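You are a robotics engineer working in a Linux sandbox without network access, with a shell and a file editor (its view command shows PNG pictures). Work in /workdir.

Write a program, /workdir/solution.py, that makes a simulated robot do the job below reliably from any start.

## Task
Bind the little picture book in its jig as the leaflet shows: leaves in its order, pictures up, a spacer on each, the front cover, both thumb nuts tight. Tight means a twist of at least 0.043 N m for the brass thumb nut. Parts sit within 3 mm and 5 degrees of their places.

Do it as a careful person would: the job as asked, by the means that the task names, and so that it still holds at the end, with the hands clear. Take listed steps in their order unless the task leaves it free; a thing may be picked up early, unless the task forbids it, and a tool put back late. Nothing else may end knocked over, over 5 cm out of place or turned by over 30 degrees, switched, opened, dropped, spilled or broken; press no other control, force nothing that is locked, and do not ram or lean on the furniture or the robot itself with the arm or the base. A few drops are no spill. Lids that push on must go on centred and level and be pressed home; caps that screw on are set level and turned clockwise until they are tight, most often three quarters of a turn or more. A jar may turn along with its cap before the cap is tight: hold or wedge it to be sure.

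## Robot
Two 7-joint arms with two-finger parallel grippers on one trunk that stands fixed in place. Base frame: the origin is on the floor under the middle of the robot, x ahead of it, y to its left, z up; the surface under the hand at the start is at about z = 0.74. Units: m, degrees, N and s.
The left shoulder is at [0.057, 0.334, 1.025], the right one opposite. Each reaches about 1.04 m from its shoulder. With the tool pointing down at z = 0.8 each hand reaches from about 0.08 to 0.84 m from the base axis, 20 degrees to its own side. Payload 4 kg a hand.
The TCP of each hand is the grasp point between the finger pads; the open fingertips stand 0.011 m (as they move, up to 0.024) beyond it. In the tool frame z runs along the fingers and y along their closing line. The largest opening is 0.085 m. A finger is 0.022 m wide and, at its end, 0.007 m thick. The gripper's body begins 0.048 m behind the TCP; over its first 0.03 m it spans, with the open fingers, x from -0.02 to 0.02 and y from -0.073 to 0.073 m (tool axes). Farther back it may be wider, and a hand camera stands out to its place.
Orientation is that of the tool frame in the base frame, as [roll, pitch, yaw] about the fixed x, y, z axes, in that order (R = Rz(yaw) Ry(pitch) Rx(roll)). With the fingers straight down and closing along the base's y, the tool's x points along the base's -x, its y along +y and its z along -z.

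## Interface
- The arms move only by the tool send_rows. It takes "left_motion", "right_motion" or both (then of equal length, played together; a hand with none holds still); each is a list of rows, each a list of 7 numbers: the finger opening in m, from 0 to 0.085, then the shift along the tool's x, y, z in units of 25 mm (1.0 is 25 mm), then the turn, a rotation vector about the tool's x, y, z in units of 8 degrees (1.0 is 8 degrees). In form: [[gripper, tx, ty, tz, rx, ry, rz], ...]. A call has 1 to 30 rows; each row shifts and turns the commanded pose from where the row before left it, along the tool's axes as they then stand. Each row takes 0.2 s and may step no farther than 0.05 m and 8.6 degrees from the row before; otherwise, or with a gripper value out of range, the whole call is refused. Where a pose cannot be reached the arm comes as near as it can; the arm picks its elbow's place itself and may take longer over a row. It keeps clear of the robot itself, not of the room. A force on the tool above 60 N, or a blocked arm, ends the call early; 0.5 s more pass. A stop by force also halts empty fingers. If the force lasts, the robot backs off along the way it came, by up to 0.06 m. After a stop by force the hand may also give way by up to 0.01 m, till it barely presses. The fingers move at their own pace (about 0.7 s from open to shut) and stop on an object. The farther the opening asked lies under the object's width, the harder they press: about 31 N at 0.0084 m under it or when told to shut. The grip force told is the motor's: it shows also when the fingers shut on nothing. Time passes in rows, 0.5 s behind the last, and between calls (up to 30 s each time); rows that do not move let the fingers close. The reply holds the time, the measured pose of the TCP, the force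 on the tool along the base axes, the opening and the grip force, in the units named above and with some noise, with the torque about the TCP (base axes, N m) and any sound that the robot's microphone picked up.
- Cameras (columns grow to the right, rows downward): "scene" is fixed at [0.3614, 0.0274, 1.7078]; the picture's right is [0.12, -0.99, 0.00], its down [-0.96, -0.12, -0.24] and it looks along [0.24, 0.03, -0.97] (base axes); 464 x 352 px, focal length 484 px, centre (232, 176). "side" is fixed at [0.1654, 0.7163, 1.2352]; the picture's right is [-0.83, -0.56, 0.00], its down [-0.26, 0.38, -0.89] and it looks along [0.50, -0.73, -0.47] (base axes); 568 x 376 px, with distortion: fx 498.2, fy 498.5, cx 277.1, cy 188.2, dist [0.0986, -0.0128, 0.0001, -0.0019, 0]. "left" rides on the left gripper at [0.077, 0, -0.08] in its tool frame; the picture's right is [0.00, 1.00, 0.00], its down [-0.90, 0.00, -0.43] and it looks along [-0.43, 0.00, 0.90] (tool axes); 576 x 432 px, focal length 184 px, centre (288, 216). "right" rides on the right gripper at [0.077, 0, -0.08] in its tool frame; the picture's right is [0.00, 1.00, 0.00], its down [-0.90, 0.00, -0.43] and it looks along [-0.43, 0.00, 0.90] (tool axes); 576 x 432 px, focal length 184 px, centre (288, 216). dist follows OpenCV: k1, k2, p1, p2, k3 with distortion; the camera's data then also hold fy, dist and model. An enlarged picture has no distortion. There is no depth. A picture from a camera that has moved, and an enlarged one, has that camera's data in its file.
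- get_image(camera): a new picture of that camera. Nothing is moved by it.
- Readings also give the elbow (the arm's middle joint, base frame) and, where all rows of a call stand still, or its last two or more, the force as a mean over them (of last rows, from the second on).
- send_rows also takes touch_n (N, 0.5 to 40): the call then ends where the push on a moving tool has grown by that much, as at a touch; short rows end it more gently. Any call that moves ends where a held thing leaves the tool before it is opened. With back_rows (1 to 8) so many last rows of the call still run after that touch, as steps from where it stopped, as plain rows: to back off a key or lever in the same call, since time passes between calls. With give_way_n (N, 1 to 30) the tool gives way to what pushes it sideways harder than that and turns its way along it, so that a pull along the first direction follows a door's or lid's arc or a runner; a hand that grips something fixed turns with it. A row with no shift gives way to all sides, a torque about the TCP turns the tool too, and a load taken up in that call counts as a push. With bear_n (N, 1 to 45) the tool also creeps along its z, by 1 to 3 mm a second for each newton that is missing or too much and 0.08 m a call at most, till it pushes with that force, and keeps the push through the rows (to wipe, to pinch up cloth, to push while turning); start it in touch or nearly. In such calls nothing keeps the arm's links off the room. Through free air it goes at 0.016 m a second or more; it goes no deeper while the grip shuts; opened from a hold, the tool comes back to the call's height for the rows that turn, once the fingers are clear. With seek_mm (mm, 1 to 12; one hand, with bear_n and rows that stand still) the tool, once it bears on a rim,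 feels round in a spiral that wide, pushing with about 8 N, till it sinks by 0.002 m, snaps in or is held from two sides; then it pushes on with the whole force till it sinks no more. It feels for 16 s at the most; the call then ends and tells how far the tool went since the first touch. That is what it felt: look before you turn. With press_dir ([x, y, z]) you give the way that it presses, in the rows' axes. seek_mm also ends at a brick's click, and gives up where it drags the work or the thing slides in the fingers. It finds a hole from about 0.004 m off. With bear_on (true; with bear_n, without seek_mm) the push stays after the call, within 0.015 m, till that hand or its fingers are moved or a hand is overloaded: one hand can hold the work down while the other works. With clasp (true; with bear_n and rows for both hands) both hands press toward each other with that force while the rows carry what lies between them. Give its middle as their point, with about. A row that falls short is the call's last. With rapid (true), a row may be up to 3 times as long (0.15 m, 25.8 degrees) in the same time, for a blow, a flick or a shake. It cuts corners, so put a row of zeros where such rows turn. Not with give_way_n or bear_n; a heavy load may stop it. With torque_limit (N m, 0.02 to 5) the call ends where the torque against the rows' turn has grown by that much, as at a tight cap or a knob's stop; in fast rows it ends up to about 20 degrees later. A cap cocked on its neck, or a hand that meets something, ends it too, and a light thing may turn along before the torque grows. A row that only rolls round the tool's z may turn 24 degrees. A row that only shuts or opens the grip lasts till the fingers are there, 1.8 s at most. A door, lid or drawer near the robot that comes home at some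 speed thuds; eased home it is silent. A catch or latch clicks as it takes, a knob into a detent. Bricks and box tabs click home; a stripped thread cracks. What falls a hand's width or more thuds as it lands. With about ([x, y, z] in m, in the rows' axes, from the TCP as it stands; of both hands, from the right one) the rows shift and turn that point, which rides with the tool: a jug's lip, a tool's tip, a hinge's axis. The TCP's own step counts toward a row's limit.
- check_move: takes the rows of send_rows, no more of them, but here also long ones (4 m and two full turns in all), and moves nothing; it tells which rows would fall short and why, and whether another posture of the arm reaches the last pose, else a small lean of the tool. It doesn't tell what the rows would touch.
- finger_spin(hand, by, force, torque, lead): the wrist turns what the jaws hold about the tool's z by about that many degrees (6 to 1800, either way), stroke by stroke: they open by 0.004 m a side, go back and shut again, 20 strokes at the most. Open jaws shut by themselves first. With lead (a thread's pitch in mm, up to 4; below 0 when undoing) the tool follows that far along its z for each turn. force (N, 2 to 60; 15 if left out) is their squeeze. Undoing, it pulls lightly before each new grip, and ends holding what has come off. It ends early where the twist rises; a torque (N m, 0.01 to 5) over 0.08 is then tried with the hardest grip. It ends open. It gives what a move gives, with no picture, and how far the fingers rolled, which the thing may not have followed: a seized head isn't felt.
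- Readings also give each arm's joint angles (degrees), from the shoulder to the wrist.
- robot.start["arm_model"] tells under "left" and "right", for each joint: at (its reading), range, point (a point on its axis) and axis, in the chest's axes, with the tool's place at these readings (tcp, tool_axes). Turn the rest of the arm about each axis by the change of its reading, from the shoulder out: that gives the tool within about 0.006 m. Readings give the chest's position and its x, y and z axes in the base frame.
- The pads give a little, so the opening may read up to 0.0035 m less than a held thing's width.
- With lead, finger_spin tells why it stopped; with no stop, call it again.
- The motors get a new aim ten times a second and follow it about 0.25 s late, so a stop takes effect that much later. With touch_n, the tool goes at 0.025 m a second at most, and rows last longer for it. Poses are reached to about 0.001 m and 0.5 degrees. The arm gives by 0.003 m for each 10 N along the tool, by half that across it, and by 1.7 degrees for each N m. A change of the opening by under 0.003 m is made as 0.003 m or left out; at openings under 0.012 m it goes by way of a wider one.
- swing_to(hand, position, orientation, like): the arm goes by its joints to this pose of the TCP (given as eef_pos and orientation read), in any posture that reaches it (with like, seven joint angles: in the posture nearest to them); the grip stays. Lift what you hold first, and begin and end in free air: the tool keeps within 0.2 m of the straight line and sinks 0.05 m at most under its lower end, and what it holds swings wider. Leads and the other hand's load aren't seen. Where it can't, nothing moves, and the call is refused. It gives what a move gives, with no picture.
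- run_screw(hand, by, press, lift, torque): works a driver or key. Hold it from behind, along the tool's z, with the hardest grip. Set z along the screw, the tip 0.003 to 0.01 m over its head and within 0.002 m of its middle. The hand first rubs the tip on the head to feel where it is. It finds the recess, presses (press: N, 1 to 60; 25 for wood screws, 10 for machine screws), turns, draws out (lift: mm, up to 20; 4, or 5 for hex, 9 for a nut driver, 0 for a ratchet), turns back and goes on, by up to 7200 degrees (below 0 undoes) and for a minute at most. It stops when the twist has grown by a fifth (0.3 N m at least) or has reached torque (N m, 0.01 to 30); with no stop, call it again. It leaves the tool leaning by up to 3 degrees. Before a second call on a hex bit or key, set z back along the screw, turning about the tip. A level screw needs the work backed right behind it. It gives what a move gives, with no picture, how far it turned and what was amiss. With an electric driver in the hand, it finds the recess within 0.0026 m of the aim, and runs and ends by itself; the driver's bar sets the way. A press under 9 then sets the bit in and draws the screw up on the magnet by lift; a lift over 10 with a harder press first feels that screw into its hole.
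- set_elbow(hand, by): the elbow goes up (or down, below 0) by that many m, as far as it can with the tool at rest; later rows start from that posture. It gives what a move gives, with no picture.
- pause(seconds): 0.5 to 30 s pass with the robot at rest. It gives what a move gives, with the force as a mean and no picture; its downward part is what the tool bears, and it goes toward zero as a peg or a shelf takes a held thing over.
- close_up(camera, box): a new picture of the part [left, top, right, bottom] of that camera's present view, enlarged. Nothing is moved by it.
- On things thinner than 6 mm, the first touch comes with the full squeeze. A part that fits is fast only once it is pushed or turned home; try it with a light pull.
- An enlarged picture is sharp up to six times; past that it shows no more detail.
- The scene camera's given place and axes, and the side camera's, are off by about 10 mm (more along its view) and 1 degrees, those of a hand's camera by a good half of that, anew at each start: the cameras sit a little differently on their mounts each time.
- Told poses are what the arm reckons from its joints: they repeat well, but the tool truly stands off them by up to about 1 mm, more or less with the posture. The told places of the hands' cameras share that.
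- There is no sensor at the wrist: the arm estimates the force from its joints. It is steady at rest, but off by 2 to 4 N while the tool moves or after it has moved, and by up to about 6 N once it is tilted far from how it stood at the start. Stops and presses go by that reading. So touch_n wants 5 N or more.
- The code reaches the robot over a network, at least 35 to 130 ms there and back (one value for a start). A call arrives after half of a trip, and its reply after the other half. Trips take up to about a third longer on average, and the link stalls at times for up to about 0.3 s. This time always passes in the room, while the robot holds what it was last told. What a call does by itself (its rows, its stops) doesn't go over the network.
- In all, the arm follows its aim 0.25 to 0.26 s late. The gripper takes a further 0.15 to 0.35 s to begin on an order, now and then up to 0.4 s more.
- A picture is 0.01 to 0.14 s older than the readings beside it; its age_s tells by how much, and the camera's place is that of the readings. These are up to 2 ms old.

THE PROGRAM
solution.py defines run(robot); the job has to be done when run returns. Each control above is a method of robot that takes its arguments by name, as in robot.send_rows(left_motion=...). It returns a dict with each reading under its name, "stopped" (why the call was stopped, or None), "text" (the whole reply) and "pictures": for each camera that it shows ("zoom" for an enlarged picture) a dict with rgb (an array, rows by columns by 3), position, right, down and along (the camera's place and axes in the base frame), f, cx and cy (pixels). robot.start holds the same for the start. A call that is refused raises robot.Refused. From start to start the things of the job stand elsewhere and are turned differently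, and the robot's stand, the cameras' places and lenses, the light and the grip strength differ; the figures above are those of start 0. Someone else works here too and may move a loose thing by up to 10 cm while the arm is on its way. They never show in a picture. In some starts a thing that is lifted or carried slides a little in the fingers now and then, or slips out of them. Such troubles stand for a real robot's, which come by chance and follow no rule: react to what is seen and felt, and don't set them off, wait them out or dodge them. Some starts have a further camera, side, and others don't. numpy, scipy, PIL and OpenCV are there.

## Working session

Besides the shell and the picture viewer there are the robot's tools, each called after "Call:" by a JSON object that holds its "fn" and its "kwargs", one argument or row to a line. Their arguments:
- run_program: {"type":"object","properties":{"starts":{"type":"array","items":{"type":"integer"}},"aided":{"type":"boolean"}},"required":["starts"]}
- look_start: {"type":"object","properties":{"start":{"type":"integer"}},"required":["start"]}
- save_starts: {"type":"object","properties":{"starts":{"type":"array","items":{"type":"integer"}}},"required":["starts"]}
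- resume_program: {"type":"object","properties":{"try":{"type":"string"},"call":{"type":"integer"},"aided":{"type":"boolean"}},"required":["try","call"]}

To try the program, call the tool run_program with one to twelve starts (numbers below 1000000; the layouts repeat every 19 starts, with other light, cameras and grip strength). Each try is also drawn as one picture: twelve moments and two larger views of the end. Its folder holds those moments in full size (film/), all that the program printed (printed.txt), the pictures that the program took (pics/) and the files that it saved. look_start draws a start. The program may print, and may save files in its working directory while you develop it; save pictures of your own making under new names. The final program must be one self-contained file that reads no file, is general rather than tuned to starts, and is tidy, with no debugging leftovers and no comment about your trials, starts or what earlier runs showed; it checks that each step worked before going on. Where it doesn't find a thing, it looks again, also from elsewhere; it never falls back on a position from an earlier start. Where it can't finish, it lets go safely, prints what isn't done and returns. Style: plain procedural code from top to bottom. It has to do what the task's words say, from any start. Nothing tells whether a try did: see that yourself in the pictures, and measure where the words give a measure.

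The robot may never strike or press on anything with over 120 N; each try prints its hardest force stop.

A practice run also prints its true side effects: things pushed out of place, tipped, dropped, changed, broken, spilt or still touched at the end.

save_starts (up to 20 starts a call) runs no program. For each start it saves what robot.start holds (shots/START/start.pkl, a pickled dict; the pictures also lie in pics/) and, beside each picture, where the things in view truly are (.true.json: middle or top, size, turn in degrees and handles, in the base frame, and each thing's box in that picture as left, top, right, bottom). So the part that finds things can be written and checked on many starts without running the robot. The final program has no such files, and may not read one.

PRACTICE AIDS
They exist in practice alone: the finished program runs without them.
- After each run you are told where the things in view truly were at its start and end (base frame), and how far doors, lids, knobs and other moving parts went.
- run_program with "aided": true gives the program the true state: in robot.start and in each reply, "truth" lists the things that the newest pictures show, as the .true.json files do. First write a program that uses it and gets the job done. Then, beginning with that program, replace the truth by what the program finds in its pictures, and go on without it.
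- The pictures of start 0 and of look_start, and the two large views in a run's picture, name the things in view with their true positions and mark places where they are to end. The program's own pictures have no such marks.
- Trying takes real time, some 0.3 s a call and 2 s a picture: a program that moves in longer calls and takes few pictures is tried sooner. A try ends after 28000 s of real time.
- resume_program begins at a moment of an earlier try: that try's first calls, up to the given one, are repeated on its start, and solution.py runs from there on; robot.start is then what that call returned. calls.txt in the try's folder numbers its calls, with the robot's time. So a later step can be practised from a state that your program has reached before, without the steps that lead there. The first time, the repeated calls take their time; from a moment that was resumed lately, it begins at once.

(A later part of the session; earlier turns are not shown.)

View /workdir/v/a.png

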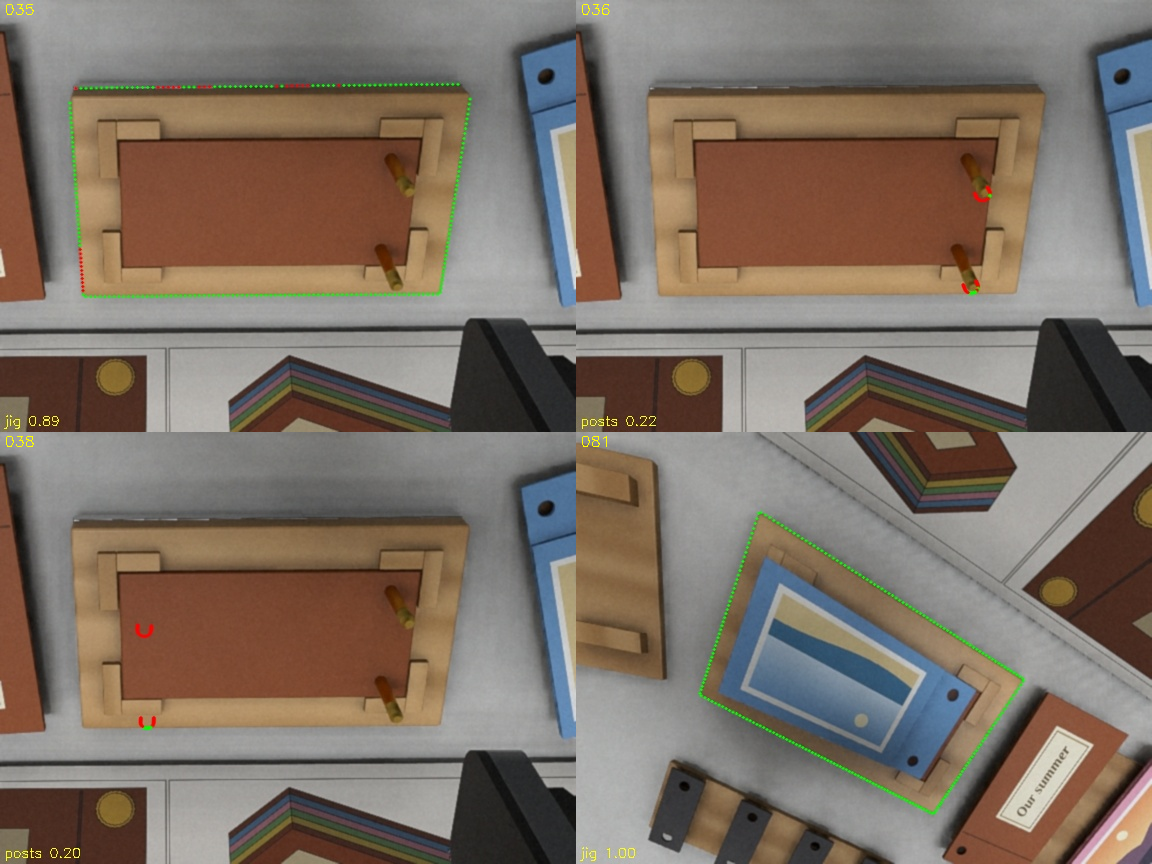

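```bash
cd /workdir && wc -l src/*.py && cat src/p1.py
```

```text
   73 src/dbg.py
   27 src/drop.py
   15 src/e3.py
   10 src/e4.py
   11 src/e5.py
   10 src/e6.py
   26 src/e7.py
    8 src/e8.py
   22 src/e9.py
  281 src/p1.py
  482 src/p2.py
  488 src/p3.py
  124 src/vis.py
 1577 total
"""Bind the picture book in its jig, guided by the two hand cameras.

Poses are 4 x 4 matrices in metres; the sizes of the parts are in millimetres.
A flat part's frame lies on its underside midway between its holes, with x toward
the punched end. The jig's frame is that of a leaf lying on the back cover.
A nut's frame lies in the middle of its open end.
"""
from itertools import product
from types import SimpleNamespace

import cv2
import numpy as np
from numpy.linalg import inv, norm
from scipy.optimize import least_squares
from scipy.spatial.transform import Rotation

MM = 0.001
TABLE = 0.74
REST = TABLE + 0.014
HANDS = ("left", "right")
SIDE = {"left": 1, "right": -1}
MID_HEADING = {"left": -50, "right": 50}    # camera direction at the middle of the last joint's range
REACH = 0.728                               # shoulder to wrist, with the elbow still bent
CLEAR = TABLE + 0.062                       # just above the posts and nuts

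LEAVES = ("blue", "pink", "green", "yellow")
NAMES = {"jig": "jig", "spacer": "spacer", "cover": "front cover", "nut": "thumb nut",
         **{colour: colour + " leaf" for colour in LEAVES}}
NEAR, FAR, STEP, HALF = 11.0, -105.0, -12.0, 28.0
HOLE_Y, HOLE_R = 20.0, 3.25
STUB, LEAF, SPACER, COVER = 2.0, 4.5, 2.2, 4.0
SPACER_HALF = 10.5
PICTURE = (-97.3, -21.0, 22.6)
LABEL = (-92.4, -30.0, 13.1)
JIG = (-122.7, 28.7, 44.8)
JIG_TOP, JIG_FOOT = -4.0, -17.0
POST_R, POST_TOP = 2.5, 29.3
NUT_R, NUT_H, PITCH = 6.8, 12.0, 0.8
TIGHT = 0.08                                # N m, well over what the job asks
STROKE = 96                                 # degrees that a leaning hand turns a nut at a time
PAD = 11.0                                  # half the width of a finger

# Log chromaticity of each material against the white table.
TINT = {
    "blue": (-0.30, 0.02, 0.28), "pink": (0.16, -0.15, -0.01), "green": (-0.09, 0.20, -0.11),
    "yellow": (0.29, 0.18, -0.47), "cover": (0.45, -0.05, -0.40), "jig": (0.24, 0.04, -0.28),
    "nut": (0.40, 0.19, -0.59), "spacer": (0.0, 0.0, 0.0),
}

S = SimpleNamespace()


class Setback(Exception):
    """A step did not work as planned."""


# ---------------------------------------------------------------- geometry

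def pose(R=np.eye(3), p=(0, 0, 0)):
    T = np.eye(4)
    T[:3, :3], T[:3, 3] = R, p
    return T


def shift(x=0.0, y=0.0, z=0.0):
    return pose(p=(x, y, z))


def rot(axis, degrees):
    return Rotation.from_euler(axis, degrees, degrees=True).as_matrix()


def nudge(v):
    return pose(Rotation.from_rotvec(v[3:]).as_matrix(), v[:3])


def apply(T, points):
    return np.asarray(points, float) @ T[:3, :3].T + T[:3, 3]


def grid(xs, ys, zs):
    return np.array(list(product(xs, ys, zs)), float)


def yaw_of(T):
    return np.degrees(np.arctan2(T[1, 0], T[0, 0]))


def slant(T):
    return np.degrees(np.arccos(np.clip(T[2, 2], -1, 1)))


def level(T):
    return pose(rot("z", yaw_of(T)), T[:3, 3])


def downward(heading, lean=0.0):
    """Fingers down, the camera toward heading, the wrist leaning away from the camera."""
    return rot("z", heading) @ rot("y", -lean) @ rot("x", 180)


def heading_of(hand, T):
    heading = np.degrees(np.arctan2(T[0, 1], -T[1, 1]))
    return MID_HEADING[hand] + (heading - MID_HEADING[hand] + 180) % 360 - 180


def fingertip(opening):
    """How far the fingertips stand beyond the TCP at this opening, in mm."""
    return np.sqrt(57.15 ** 2 - (opening / MM / 2 - 5.4) ** 2) - 32.7


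def fingertips(T, opening):
    half = opening / MM / 2
    return apply(T, grid((-PAD, PAD), (-half, half), [fingertip(opening)]) * MM)


def bounds(kind):
    """The box around a part, in mm."""
    if kind == "jig":
        return np.array([[JIG[0], -JIG[2], JIG_FOOT], [JIG[1], JIG[2], POST_TOP]])
    if kind == "nut":
        return np.array([[-NUT_R, -NUT_R, 0], [NUT_R, NUT_R, NUT_H]])
    if kind == "spacer":
        return np.array([[-SPACER_HALF, -HALF, 0], [SPACER_HALF, HALF, SPACER]])
    return np.array([[FAR, -HALF, 0], [NEAR, HALF, COVER if kind == "cover" else LEAF]])


def corners(kind, T, margin=0.0):
    return apply(T, grid(*(bounds(kind) + [[-margin], [margin]]).T) * MM)


def middle(kind, T):
    return corners(kind, T).mean(0)


# ---------------------------------------------------------------- moving

def tool(hand):
    R = Rotation.from_euler("xyz", S.reading[hand + "_orientation"], degrees=True).as_matrix()
    return pose(R, S.reading[hand + "_eef_pos"])


def opening(hand):
    return S.reading[hand + "_grip_width"]


def stretch(hand, T):
    return norm(apply(T, (0, 0, -S.hand_length)) - S.shoulder[hand])


def drawn_in(hand, T):
    """This pose, drawn toward the shoulder if the arm is too short for it."""
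    arm = apply(T, (0, 0, -S.hand_length)) - S.shoulder[hand]
    share = np.sqrt((REACH + 0.002) ** 2 - arm[2] ** 2) / norm(arm[:2])
    return shift(*arm[:2] * min(0.0, share - 1)) @ T


def path(hand, start, goal, step):
    """Poses along a straight line, turning the way round that the last joint allows."""
    h0, h1 = heading_of(hand, start), heading_of(hand, goal)
    R0 = rot("z", -h0) @ start[:3, :3]
    turn = Rotation.from_matrix(rot("z", -h1) @ goal[:3, :3] @ R0.T).as_rotvec()
    way = goal[:3, 3] - start[:3, 3]
    count = int(np.ceil(max(norm(way) / step, (abs(h1 - h0) + np.degrees(norm(turn))) / 8, 1)))
    return [pose(rot("z", h0 + s * (h1 - h0)) @ Rotation.from_rotvec(s * turn).as_matrix() @ R0,
                 start[:3, 3] + s * way) for s in np.arange(1, count + 1) / count]


def follow(hand, poses, **options):
    """Send the hand through these poses; gives the reason if it stopped early."""
    for first in range(0, len(poses), 30):
        chain = [S.aim[hand]] + poses[first:first + 30]
        rows = []
        for a, b in zip(chain, chain[1:]):
            d = inv(a) @ b
            turn = Rotation.from_matrix(d[:3, :3]).as_rotvec(degrees=True)
            rows.append([float(v) for v in (S.jaw[hand], *(d[:3, 3] / 0.025), *(turn / 8))])
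        S.reading = S.robot.send_rows(**{hand + "_motion": rows}, **options)
        now, goal = tool(hand), chain[-1]
        off = inv(goal) @ now
        near = norm(off[:3, 3]) < 0.003 and Rotation.from_matrix(off[:3, :3]).magnitude() < 0.03
        if S.reading["stopped"] or not near:
            S.aim[hand] = now
        else:
            S.aim[hand] = goal @ nudge(0.1 * np.r_[off[:3, 3], Rotation.from_matrix(off[:3, :3]).as_rotvec()])
        if S.reading["stopped"]:
            return S.reading["stopped"]
    return None


def move(hand, goal, step=0.027):
    """Go to a pose through free air."""
    goal = drawn_in(hand, goal)
    for _ in range(3):
        stopped = follow(hand, [drawn_in(hand, T) for T in path(hand, S.aim[hand], goal, step)])
        if stopped:
            raise Setback(f"the {hand} hand was stopped: {stopped}")
        if norm((S.aim[hand] - goal)[:3, 3]) < 0.001 and np.abs(S.aim[hand] - goal).max() < 0.02:
            return
    raise Setback(f"the {hand} hand falls short of its aim")


def creep(hand, goal, step=0.003, touch=6):
    """Go slowly toward a pose until something is felt; gives how far short it ended."""
    stopped = follow(hand, path(hand, S.aim[hand], goal, step), touch_n=touch)
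    short = norm(tool(hand)[:3, 3] - goal[:3, 3])
    if short > 0.002 and not stopped:       # the touch came so late that the arm still presses toward the goal
        S.aim[hand] = goal
        follow(hand, [tool(hand)])
    return short


def set_jaw(hand, width):
    S.jaw[hand] = float(np.clip(width, 0, 0.085))
    follow(hand, [S.aim[hand]] * 2)


def raised(hand, T, height):
    """This pose, lifted if need be till the fingertips and their load are at that height."""
    points = fingertips(T, 0.03)
    if S.held and S.held.hand == hand:
        points = np.vstack([points, corners(S.held.kind, T @ S.held.pose)])
    return shift(z=max(0.0, height - points[:, 2].min())) @ T


def travel(hand, goal, height=CLEAR):
    """Up to a safe height, across, and down to the goal."""
    for stop in (raised(hand, S.aim[hand], height), raised(hand, goal, height), goal):
        if np.abs(stop - S.aim[hand]).max() > 0.002:
            move(hand, stop)


def steer(hand, goal, lead_in):
    """Come down on a pose from a little above; gives the aim that makes up for the joints' friction."""
    move(hand, shift(z=lead_in) @ goal)
    move(hand, goal, 0.003)
    return pose(p=goal[:3, 3] - tool(hand)[:3, 3]) @ S.aim[hand]


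def parking(hand):
    return pose(downward(MID_HEADING[hand]), (0.36, 0.40 * SIDE[hand], TABLE + 0.27))


def use(hand):
    """Make room for this hand by parking the other."""
    other = HANDS[1 - HANDS.index(hand)]
    if norm(S.aim[other][:3, 3] - parking(other)[:3, 3]) > 0.01:
        travel(other, parking(other), TABLE + 0.17)


def possible(hand, T):
    """Is this pose within the arm's reach and clear of the table and the leaflet?"""
    bulk = apply(T, np.vstack([grid((60, 100), (-20, 20), (-62, -100)), grid([95], (-50, 50), [-130]),
                               grid((-55, 20), (-30, 30), [-60]), grid([0], (-73, 73), [-30])]) * MM)
    across, _, above = apply(inv(S.leaflet), bulk).T
    return (stretch(hand, T) < REACH and abs(heading_of(hand, T) - MID_HEADING[hand]) < 150
            and bulk[:, 2].min() > TABLE + 0.03 and not np.any((abs(across) < 0.225) & (above < 0.012)))


def strain(hand, stops):
    """How awkward these poses are for an arm; infinite if one cannot be taken."""
    if not all(stretch(hand, T) < REACH for T in stops) or not all(possible(hand, T) for T in stops):
        return np.inf
    longest = max(stretch(hand, T) for T in stops)
    twist = max(abs(heading_of(hand, T) - MID_HEADING[hand]) for T in stops)
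    return twist / 60 + 30 * longest + 600 * max(0.0, longest - 0.705)


def unfold(hand):
    """Park an arm with its elbow out and every joint far from its ends."""
    goal = parking(hand)
    angles = Rotation.from_matrix(goal[:3, :3]).as_euler("xyz", degrees=True)
    joints = S.reading[hand + "_joint angles"]
    if joints[1] > 0 and joints[5] > 0:
        move(hand, raised(hand, S.aim[hand], TABLE + 0.2))
        move(hand, goal)
        return
    S.reading = S.robot.swing_to(hand=hand, position=goal[:3, 3].tolist(), orientation=angles.tolist(),
                                 like=[-60, 25, -70, 105, 25, 70, 0])
    S.aim[hand] = tool(hand)
```

```bash
cd /workdir && cat src/p2.py
```

```text
# ---------------------------------------------------------------- pictures

def camera_pose(picture):
    u, _, v = np.linalg.svd(np.stack([picture["right"], picture["down"], picture["along"]], 1))
    return pose(u @ v, picture["position"])


def pixels(lens, points):
    """Where points in the camera's frame fall in its picture."""
    depth = np.maximum(points[..., 2:], 0.001)
    return lens.centre + lens.f * points[..., :2] / depth


def sample(image, uv):
    flat = np.asarray(uv, np.float32).reshape(-1, uv.shape[-2], 2)
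    values = cv2.remap(image, flat[..., 0], flat[..., 1], cv2.INTER_LINEAR, borderMode=cv2.BORDER_REPLICATE)
    return values.reshape(uv.shape[:-1] + (3,))


def tint(rgb):
    log = np.log(rgb + 6.0)
    return log - log.mean(-1, keepdims=True)


def tint_distance(rgb, wanted, spread=(0.85, 1.4)):
    """How unlike a colour is to the wanted tint, which shade makes deeper and glare paler."""
    seen, wanted = tint(rgb), np.asarray(wanted)
    strength = np.clip(seen @ wanted / (wanted @ wanted + 1e-9), *spread)
    return norm(seen - strength[..., None] * wanted, axis=-1)


def white_balance(rgb):
    colours = cv2.blur(rgb.astype(np.float32), (5, 5)).reshape(-1, 3)
    colours = colours[(colours.max(1) < 250) & (norm(tint(colours), axis=1) < 0.25)]
    white = np.median(colours[colours.mean(1) >= np.percentile(colours.mean(1), 85)], 0)
    return white.mean() / white


def gripper_boxes(hand, T):
    """Boxes around the fingers, their links and the palm, as (pose, corner, corner) in mm."""
    half, tip = opening(hand) / MM / 2, fingertip(opening(hand))
    boxes = [(T, (-38, -45, -120), (32, 45, -47))]
    for s in (-1, 1):
        for x, y0, y1, z0, z1 in ((12.5, half - 1, half + 9, tip - 40, tip + 1),
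                                  (10, half + 5, half + 22, tip - 48, tip - 12),
                                  (20, half + 2, half + 33, -50, tip - 36),
                                  (20, half / 2, half + 33, -60, tip - 52)):
            boxes.append((T, (-x, min(s * y0, s * y1), z0), (x, max(s * y0, s * y1), z1)))
    return boxes


def look(hand, points=None):
    """A picture from a hand's camera, enlarged around these points."""
    lens = S.lens[hand]
    centre, half = lens.size / 2, lens.size / 2
    if points is not None:
        uv = pixels(lens, apply(inv(tool(hand) @ S.mount[hand] @ S.correction[hand]), points))
        low, high = np.clip(uv.min(0), 0, lens.size), np.clip(uv.max(0), 0, lens.size)
        half = lens.size / 2 * np.clip(((high - low) / lens.size).max(), 1 / 6, 1)
        centre = np.clip((low + high) / 2, half, lens.size - half)
    box = [int(round(v)) for v in (*(centre - half), *(centre + half))]
    picture = S.robot.close_up(camera=hand, box=box)["pictures"]["zoom"]
    told = camera_pose(picture)
    hand_pose = told @ inv(S.mount[hand])
    image = cv2.GaussianBlur((picture["rgb"] * lens.gain).astype(np.float32), (0, 0), 0.7)
    blockers = gripper_boxes(hand, hand_pose)
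    if S.leaflet is not None:
        blockers.append((S.leaflet, (-220, -5, -8), (220, 345, -1)))
    return SimpleNamespace(image=image, f=picture["f"], centre=np.array([picture["cx"], picture["cy"]]) - 0.5,
                           told=told, camera=told @ S.correction[hand], tool=hand_pose, blockers=blockers)


def visible(view, points):
    """Which points lie inside the picture with no blocker in front of them."""
    local = apply(inv(view.camera), points)
    uv = pixels(view, local)
    seen = (local[:, 2] > 0.02) & (uv > 3).all(1) & (uv < np.array(view.image.shape[1::-1]) - 4).all(1)
    for T, low, high in view.blockers:
        eye = apply(inv(T), view.camera[:3, 3]) / MM
        ray = apply(inv(T), points) / MM - eye + 1e-9
        a, b = (low - eye) / ray, (high - eye) / ray
        seen &= np.minimum(a, b).max(1) > np.minimum(np.maximum(a, b).min(1), 1)
    return seen


def rectify(view, points):
    """The picture's colours at a grid of points, and where they can be seen."""
    seen = visible(view, points[::3, ::3].reshape(-1, 3)).reshape(points[::3, ::3].shape[:2])
    seen = seen.repeat(3, 0).repeat(3, 1)[:points.shape[0], :points.shape[1]]
    return sample(view.image, pixels(view, apply(inv(view.camera), points))), seen


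# ---------------------------------------------------------------- outlines of the parts
# An outline is an array of rows: point, direction along the edge, direction out of the material.

def edge(a, b, out):
    a, b = np.array(a, float), np.array(b, float)
    length = norm(b - a)
    s = np.linspace(1 / length, 1 - 1 / length, max(2, int(length / 2)))[:, None]
    return np.hstack([a + s * (b - a), np.tile([*(b - a) / length, *out], (len(s), 1))])


def block_edges(x0, x1, y, low, high, eye):
    """Silhouette of a block's near end, far end and sides: the lower edge where a wall faces the eye."""
    walls = (((x1, -y), (x1, y), (1, 0)), ((x0, -y), (x0, y), (-1, 0)),
             ((x0, y), (x1, y), (0, 1)), ((x0, -y), (x1, -y), (0, -1)))
    edges = []
    for a, b, out in walls:
        z = low if np.dot(eye[:2] - a, out) > 0 else high
        edges.append(edge((*a, z), (*b, z), (*out, 0)))
    return edges


def print_edges(x0, x1, y, z, eye):
    return [e * [1, 1, 1, 1, 1, 1, -1, -1, 1] for e in block_edges(x0, x1, y, z, z, eye)]


def hole_edges(thickness, eye):
    """The rims of what shows through the two holes."""
    angle = (np.arange(28) + 0.5) * np.pi / 14
    radial = np.stack([np.cos(angle), np.sin(angle), 0 * angle], 1)
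    edges = []
    for y in (-HOLE_Y, HOLE_Y):
        rim = (0, y, 0) + HOLE_R * radial
        rim[:, 2] = np.where(((eye - rim) * radial).sum(1) < 0, 0, thickness)
        other = rim + (eye - rim) * ((thickness - 2 * rim[:, 2]) / (eye[2] - rim[:, 2]))[:, None]
        through = norm(other[:, :2] - (0, y), axis=1) < HOLE_R
        edges.append(np.hstack([rim, np.cross((0, 0, 1), radial), -radial])[through])
    return edges


def turned_edges(y, rings, eye, step):
    """Silhouette of a turned shape, given as rings of (radius, height)."""
    angles = np.arange(36) * np.pi / 18
    points = np.array([(r * np.cos(a), y + r * np.sin(a), z) for r, z in rings for a in angles])
    centre = points.mean(0)
    sight, *across = np.linalg.svd((centre - eye)[None])[2]
    flat = (points - eye) @ np.transpose(across) / ((points - eye) @ sight)[:, None]
    hull = points[cv2.convexHull(np.float32(flat * 1000), returnPoints=False).ravel()]
    rows = []
    for a, b in zip(hull, np.roll(hull, -1, 0)):
        out = np.cross(b - a, a - eye)
        out *= np.sign(out @ (a - centre)) / norm(out)
        count = max(1, int(norm(b - a) / step))
        rows += [(*(a + (k + 0.5) / count * (b - a)), *(b - a) / norm(b - a), *out) for k in range(count)]
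    return np.array(rows)


def outlines(kind, eye):
    """A thing's outlines as seen from the eye, each with points that show its own colour."""
    if kind == "nut":
        rings = ((NUT_R, 0), (NUT_R, NUT_H - 1), (NUT_R - 1, NUT_H))
        return [(turned_edges(0, rings, eye, 0.6), grid((-4, 0, 4), (-4, 0, 4), (2, 6)))]
    if kind == "posts":
        rings = ((POST_R, POST_TOP - 6.5), (POST_R, POST_TOP - 1.7), (1.4, POST_TOP))
        tips = [turned_edges(y, rings, eye, 0.4) for y in (-HOLE_Y, HOLE_Y)]
        return [(tip[tip[:, 2] > POST_TOP - 5.5], grid([0], [y], POST_TOP - np.arange(1.5, 5, 0.3)))
                for tip, y in zip(tips, (-HOLE_Y, HOLE_Y))]
    if kind == "jig":
        return [(np.vstack(block_edges(*JIG, JIG_FOOT, JIG_TOP, eye)),
                 np.vstack([grid(range(-115, 25, 6), (-41, 41), [JIG_TOP]),
                            grid((-119, 25), range(-36, 37, 6), [JIG_TOP])]))]
    if kind == "spacer":
        edges = block_edges(-SPACER_HALF, SPACER_HALF, HALF, 0, SPACER, eye) + hole_edges(SPACER, eye)
        return [(np.vstack(edges), grid((-4, 0, 4), range(-12, 13, 4), [SPACER]))]
    if kind == "cover":
        edges = block_edges(FAR, NEAR, HALF, 0, COVER, eye) + hole_edges(COVER, eye) + print_edges(*LABEL, COVER, eye)
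    else:
        stub = block_edges(STEP + 3, NEAR, HALF, 0, STUB, eye)
        edges = (block_edges(FAR, STEP, HALF, 0, LEAF, eye)[1:] + stub[:1] + stub[2:]
                 + hole_edges(STUB, eye) + print_edges(*PICTURE, LEAF, eye))
    return [(np.vstack(edges), grid((-16, -8, -4, 0, 4), range(-12, 13, 4), [STUB]))]


# ---------------------------------------------------------------- fitting outlines to a picture

def find_edges(view, T, kind, reach):
    """Look across each visible outline point for where the thing's colour ends.

    Gives rows of: point, picture normal, the edge's place along it, found or not, pixels a metre.
    """
    local = inv(view.camera) @ T
    found = [np.zeros((0, 8))]
    for outline, inside in outlines(kind, inv(local)[:3, 3] / MM):
        outline = outline[visible(view, apply(T, outline[:, :3] * MM))]
        inside = inside[visible(view, apply(T, inside * MM))]
        if len(outline) < 3 or len(inside) < 3:
            continue
        points = outline[:, :3] * MM
        uv = pixels(view, apply(local, points))
        along = pixels(view, apply(local, points + 0.2 * MM * outline[:, 3:6])) - uv
        along /= norm(along, axis=1, keepdims=True) + 1e-9
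        outward = pixels(view, apply(local, points + 0.2 * MM * outline[:, 6:])) - uv
        normal = along[:, ::-1] * (1, -1)
        normal *= np.sign((normal * outward).sum(1, keepdims=True))
        scale = view.f / np.median(apply(local, points)[:, 2])
        width = max(2.5, reach * scale)
        steps = np.arange(-int(width) - 4, int(width) + 5.0)
        profile = np.mean([sample(view.image, (uv + k * along)[:, None] + steps[:, None] * normal[:, None])
                           for k in (-1, 0, 1)], 0)
        own = np.median(sample(view.image, pixels(view, apply(local, inside * MM))), 0)
        brass = kind in ("nut", "posts")
        unlike = tint_distance(profile, TINT["nut"], (0.6, 2.2)) if brass else tint_distance(profile, tint(own))
        if kind == "spacer":
            unlike += 0.6 * np.maximum(0, np.log((profile.mean(-1) + 6) / (own.mean() + 6)) - 0.2)
        unlike = np.minimum(unlike, 0.45)
        rise = (unlike[:, 4:] + unlike[:, 3:-1] - unlike[:, 1:-3] - unlike[:, :-4]) / 2
        best = 1 + (rise * np.exp(-0.5 * (steps[2:-2] / width) ** 2))[:, 1:-1].argmax(1)
        each = np.arange(len(best))
        window = profile[each[:, None], best[:, None] + np.arange(-1, 6)]
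        change = window[:, -1] - window[:, 0]
        if kind != "spacer":
            change -= 0.9 * np.outer(change @ own, own) / (own @ own + 1e-9)
        weight = np.maximum(0, (np.diff(window, axis=1) * change[:, None]).sum(2)) ** 2 + 1e-9
        place = (normal * uv).sum(1) + steps[best + 2] + weight @ np.arange(-2.5, 3) / weight.sum(1)
        right_colour = unlike[each, best] < 0.2 if brass else tint_distance(own, TINT[kind], (0.5, 3)) < 0.16
        found.append(np.column_stack([points, normal, place, (rise[each, best] > 0.06) & right_colour,
                                      np.full(len(best), scale)]))
    return np.vstack(found)


def misfit(view, T, edges):
    """Distance in metres from each model point to the edge found for it."""
    uv = pixels(view, apply(inv(view.camera) @ T, edges[:, :3]))
    return ((uv * edges[:, 3:5]).sum(1) - edges[:, 5]) / edges[:, 7]


def fit(kind, guess, slack, views, reaches=(6, 4, 2.5, 1.5, 0.8, 0.6), least=0.35):
    """Fit a thing's pose to pictures.

    slack is how far off the guess may be (three values in mm, three in degrees), reaches are the
    ever narrower bands searched for edges, and least is the share of the outline that has to show.
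    """
    def errors(v, edges):
        return np.concatenate([misfit(view, guess @ nudge(v), e) for view, e in zip(views, edges)])

    slack, v = np.array(slack) * np.repeat([MM, np.pi / 180], 3), np.zeros(6)
    for reach in np.array(reaches) * MM:
        edges = [find_edges(view, guess @ nudge(v), kind, reach) for view in views]
        used = [e[e[:, 6] > 0] for e in edges]
        if sum(len(e) for e in used) < 15:
            return SimpleNamespace(pose=guess, quality=0.0, edges=np.vstack(used))
        for _ in range(4):
            error = errors(v, used)
            slope = np.stack([errors(v + d, used) - error for d in 1e-5 * np.eye(6)], 1) / 1e-5
            weight = 1 / (1 + (error / max(0.35 * reach, 0.4 * MM)) ** 2) ** 2 / (1.4 * reach) ** 2
            v -= np.linalg.solve(slope.T @ (slope * weight[:, None]) + np.diag(slack ** -2),
                                 slope.T @ (weight * error) + v / slack ** 2)
    T, error, edges = guess @ nudge(v), errors(v, edges), np.vstack(edges)
    matched = (edges[:, 6] > 0) & (abs(error) < np.maximum(0.4 * MM, 1 / edges[:, 7]))
    whole = sum(len(outline) for outline, _ in outlines(kind, (inv(T) @ views[0].camera)[:3, 3] / MM))
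    return SimpleNamespace(pose=T, quality=matched.sum() / max(len(edges), least * whole), edges=edges[matched])


# ---------------------------------------------------------------- finding things

def template(kind, yaw, cell):
    """Weights that favour a thing's colour where it should be and punish it around."""
    low, high = bounds(kind)
    centre = (low + high) / 2
    radius = int((norm(high[:2] - centre[:2]) + 9) / cell)
    u, v = np.meshgrid(*[np.arange(-radius, radius + 1) * cell] * 2, indexing="ij")
    x, y, _ = np.moveaxis(np.stack([u, v, 0 * u], -1) @ rot("z", yaw) + centre, -1, 0)

    def beyond(x0, x1, half):
        return np.maximum(np.maximum(x0 - x, x - x1), abs(y) - half)

    out = np.hypot(x, y) - NUT_R if kind == "nut" else beyond(low[0], high[0], high[1])
    own, other = out < -0.5, (out > 2.5) & (out < 8)
    if kind == "jig":
        own &= beyond(FAR, NEAR, HALF) > 3
    elif kind == "cover":
        own &= beyond(*LABEL) > 1
        other |= beyond(*LABEL) < -1
    elif kind in LEAVES:
        own &= beyond(*PICTURE) > 0
    return np.float32(own / own.sum() - other / other.sum())


def candidates(view, kind, count, height, cell=1.5):
    """Rough poses of the likeliest things of a kind in a picture, from a top-down map of its colour."""
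    xs, ys = np.arange(0.3, 0.95, cell * MM), np.arange(-0.6, 0.6, cell * MM)
    colours, seen = rectify(view, np.stack(np.meshgrid(xs, ys, [height], indexing="ij"), -1)[:, :, 0])
    if kind == "spacer":
        shade = colours.mean(-1) / np.percentile(view.image.mean(-1), 92)
        match = np.exp(-(norm(tint(colours), axis=-1) / 0.16) ** 2) * np.clip((0.55 - shade) / 0.15, 0, 1)
    else:
        spread, tolerance = ((0.45, 2), 0.13) if kind == "nut" else ((0.8, 1.7), 0.08)
        match = np.exp(-(tint_distance(colours, TINT[kind], spread) / tolerance) ** 2)
    match = np.float32(np.where(seen, match, 0.3))
    yaws = [0] if kind == "nut" else range(0, 360 if kind in LEAVES + ("cover",) else 180, 6)
    score, turn = np.full(match.shape, -1.0), np.zeros(match.shape)
    for yaw in yaws:
        value = cv2.filter2D(match, -1, template(kind, yaw, cell))
        turn[value > score] = yaw
        score = np.maximum(score, value)
    rough = []
    for _ in range(count):
        i, j = np.unravel_index(score.argmax(), score.shape)
        if score[i, j] < 0.3:
            break
        cv2.circle(score, (int(j), int(i)), int(min(bounds(kind)[1, :2]) * 1.8 / cell), -1.0, -1)
        centre = bounds(kind).mean(0) * MM
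        top = JIG_TOP if kind == "jig" else bounds(kind)[1, 2]
        for flip in (0, 180) if kind in LEAVES + ("cover", "jig") else (0,):
            rough.append(pose(rot("z", turn[i, j] + flip), (xs[i], ys[j], height)) @ shift(-centre[0], 0, -top * MM))
    return rough


def spot(hand, kind, count=1):
    """The things of a kind that this hand's camera makes out from where it is, best first."""
    height = {"jig": TABLE + 0.018, "nut": TABLE + 0.009}.get(kind, REST + 0.002)
    slacks = {"jig": [(20, 20, 15, 1, 1, 10)], "nut": [(20, 20, 2, 0.1, 0.1, 0.1), (40, 40, 40, 0.1, 0.1, 0.1)]}
    found = []
    for guess in candidates(look(hand), kind, count + 3, height):
        places = [middle(kind, result.pose) for result in found]
        if len(places) >= count and all(norm(middle(kind, guess) - place) > 0.02 for place in places):
            break
        view = look(hand, corners(kind, guess, 16))
        results = [fit(kind, guess, slack, [view])
                   for slack in slacks.get(kind, [(20, 20, 15, 1, 1, 10), (30, 30, 30, 20, 20, 10)])]
        result = results[-1] if results[-1].quality > results[0].quality + 0.1 else results[0]
        if result.quality > (0.75 if kind == "nut" else 0.62) and TABLE - 0.015 < middle(kind, result.pose)[2] < CLEAR:
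            if kind == "jig":
                result.quality += fit("posts", result.pose, (1, 1, 1, 0.1, 0.1, 0.5), [view], (1.5, 1)).quality / 4
            found.append(result)
    distinct = []
    for result in sorted(found, key=lambda result: -result.quality):
        if all(norm(middle(kind, result.pose) - middle(kind, T)) > 0.01 for T in distinct):
            distinct.append(result.pose)
    return distinct


def vantage(point, aside=0.0, height=0.11):
    """The nearer hand, and a pose from which its camera looks down on a point."""
    hand = min(HANDS, key=lambda hand: norm(point - S.shoulder[hand]))
    bearing = np.degrees(np.arctan2(*(point - S.shoulder[hand])[1::-1]))
    for back, lean in product((0.06, 0.1, 0.15, 0.2, 0.3), range(0, 33, 8)):
        T = pose(downward(bearing, lean), point + rot("z", bearing) @ (-back, aside, height))
        if possible(hand, T):
            return hand, T
    raise Setback("no camera can be brought there")


def visit(hand, T):
    """Bring an open, empty hand to a pose and let it settle for a picture."""
    use(hand)
    S.jaw[hand] = 0.085
    far = norm((T - S.aim[hand])[:3, 3]) > 0.2
    travel(hand, T, TABLE + 0.17 if far else CLEAR)
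    follow(hand, [S.aim[hand]])
    return hand


def search(kind, near=None, wanted=lambda T: True, count=1):
    """Look for a thing around a place, then from one lookout after another."""
    lookouts = [] if near is None else [vantage(np.r_[near[:2], TABLE], aside, 0.16) for aside in (0, 0.08, -0.08)]
    for hand, heading, x, y in (("right", 180, 0.58, -0.05), ("left", 0, 0.58, 0.15), ("right", 180, 0.64, -0.25),
                                ("right", 150, 0.50, -0.15), ("left", -30, 0.50, 0.30), ("left", 0, 0.62, 0.05)):
        lookouts.append((hand, pose(downward(heading), (x, y, TABLE + 0.24))))
    for hand, lookout in lookouts:
        found = [T for T in spot(visit(hand, lookout), kind, count) if wanted(T)]
        if found:
            return found
    raise Setback(f"the {NAMES[kind]} is nowhere to be seen")


def examine(kind, T):
    """The pose of a part that may lie anyhow, from three close views."""
    point, views = middle(kind, T), []
    slack = (15, 15, 15, 0.1, 0.1, 0.1) if kind == "nut" else (15, 15, 15, 12, 12, 8)
    for aside in (0, 0.06, -0.06):
        views.append(look(visit(*vantage(point, aside)), corners(kind, T, 20)))
        views[-1].blockers += posts()
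        result = fit(kind, T, slack, views, (10, 8, 6, 4, 2.5, 1.5, 0.8, 0.6))
        T = result.pose if result.quality > 0.45 else T
    if result.quality < 0.55:
        raise Setback(f"the {NAMES[kind]} cannot be made out from close by")
    return T


def posts():
    return [(S.jig, (-3, y - 3, 0), (3, y + 3, POST_TOP)) for y in (-HOLE_Y, HOLE_Y)]


def measure_jig(hand, *blockers):
    """Bring the jig's pose up to date from a picture; tells whether enough of it showed."""
    view = look(hand, corners("jig", S.jig, 8))
    view.blockers += [(S.jig, (FAR - 2, -HALF - 2, -1), (NEAR + 2, HALF + 2, S.height + 1)), *blockers]
    result = fit("jig", S.jig, (6, 6, 0.6, 0.2, 0.2, 3), [view], least=0.3)
    if result.quality > 0.55:
        S.jig = level(result.pose)
    return result.quality > 0.55


def find_jig():
    """Measure the jig afresh, searching for it if it has been moved."""
    if measure_jig(visit(*vantage(middle("jig", S.jig)))):
        return
    T = level(search("jig", middle("jig", S.jig))[0])
    T[2, 3] = S.jig[2, 3]
    S.jig = T if T[:3, 0] @ S.jig[:3, 0] > 0 else T @ pose(rot("z", 180), ((JIG[0] + JIG[1]) * MM, 0, 0))
    measure_jig(visit(*vantage(middle("jig", S.jig))))


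def calibrate(hand, kind, T):
    """Find how a hand's camera really sits, from views of one part as the hand turns over it."""
    def errors(v):
        for view, _ in shots:
            view.camera = view.told @ nudge(v[:6])
        seen = [misfit(view, T @ nudge(v[6:]), edges) / MM for view, edges in shots]
        return np.concatenate(seen + [v[:6] / np.repeat([0.006, 0.01], 3)])

    use(hand)
    centre = middle(kind, T)
    toward = (S.shoulder[hand] - centre) * (1, 1, 0)
    over = centre + toward * max(0.03, norm(toward) - 0.62) / norm(toward)
    shots, v, scatter = [], np.zeros(12), np.inf
    for turn, lean, height in ((0, 0, 0.17), (0, 22, 0.11), (55, -18, 0.12), (115, 0, 0.11), (0, 0, 0.09),
                               (-55, -18, 0.12), (-115, 0, 0.11)):
        goal = pose(downward(MID_HEADING[hand] + turn, lean), over + (0, 0, height))
        if not possible(hand, goal):
            continue
        travel(hand, goal)
        follow(hand, [S.aim[hand]])
        view = look(hand, corners(kind, T @ nudge(v[6:]), 18))
        result = fit(kind, T @ nudge(v[6:]), (15, 15, 10, 2, 2, 5), [view], (12, 9, 6, 4, 2.5, 1.5, 0.8, 0.6))
        if result.quality > 0.7:
            shots.append((view, result.edges))
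            solution = least_squares(errors, v, x_scale=0.001)
            v, scatter = solution.x, np.std(solution.fun)
            S.correction[hand] = nudge(v[:6])
    if len(shots) < 5 or scatter > 0.7:
        S.correction[hand] = np.eye(4)
        raise Setback(f"the {hand} camera's views of the {NAMES[kind]} disagree")


def leaflet_behind(jig):
    """The face of the leaflet that leans behind the jig: x across it, y up it, z out of it."""
    foot = middle("jig", jig)
    return pose(rot("y", 38) @ np.array([[0, 0, -1], [-1, 0, 0], [0, 1, 0]]), (foot[0] + 0.07, foot[1], TABLE))


def read_leaflet():
    """The order of the leaves: each is drawn in full colour only in the step that adds it."""
    us, vs = np.arange(-0.36, 0.3, MM), np.arange(0.10, 0.36, MM)
    face = apply(S.leaflet, np.stack(np.meshgrid(us, vs, [0], indexing="ij"), -1)[:, :, 0])
    for hand, aside, back in (("left", 0.03, 0.13), ("right", -0.03, 0.13), ("left", 0.08, 0.18)):
        use(hand)
        travel(hand, pose(downward(0, 38), S.leaflet[:3, 3] + (-back, aside, 0.33)), TABLE + 0.17)
        colours, seen = rectify(look(hand, face[::50, ::37].reshape(-1, 3)), face)
        places = {}
        for colour in LEAVES:
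            match = np.exp(-(tint_distance(colours, TINT[colour], (0.9, 3)) / 0.1) ** 2) * seen
            mass = cv2.GaussianBlur(np.float32(match), (0, 0), 14)
            i, j = np.unravel_index(mass.argmax(), mass.shape)
            peak = mass[i, j]
            cv2.circle(mass, (int(j), int(i)), 50, 0.0, -1)
            if peak > 0.05 and peak > 1.4 * mass.max():
                places[colour] = (i, j)
        if len(places) == len(LEAVES):
            S.leaflet = S.leaflet @ shift(np.mean([us[i] for i, _ in places.values()]) + 0.041)
            top = max(j for _, j in places.values())
            return sorted(places, key=lambda colour: (round((top - places[colour][1]) / 95), places[colour][0]))
    raise Setback("the leaflet cannot be read")


def set_up(robot):
    S.robot, S.reading, S.leaflet, S.held, S.height = robot, robot.start, None, None, 0.0
    S.aim, S.jaw, S.lens, S.mount, S.correction, S.shoulder = {}, {}, {}, {}, {}, {}
    chest = pose(np.transpose(robot.start["chest axes"]), robot.start["chest position"])
    for hand in HANDS:
        picture = robot.start["pictures"][hand]
        arm = robot.start["arm_model"][hand]
        S.aim[hand], S.jaw[hand] = tool(hand), 0.085
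        S.lens[hand] = SimpleNamespace(f=picture["f"], centre=np.array([picture["cx"], picture["cy"]]),
                                       size=np.array(picture["rgb"].shape[1::-1]), gain=white_balance(picture["rgb"]))
        S.mount[hand], S.correction[hand] = inv(tool(hand)) @ camera_pose(picture), np.eye(4)
        S.shoulder[hand] = apply(chest, arm["point"][1])
        S.hand_length = norm(np.subtract(arm["tcp"], arm["point"][5]))
```

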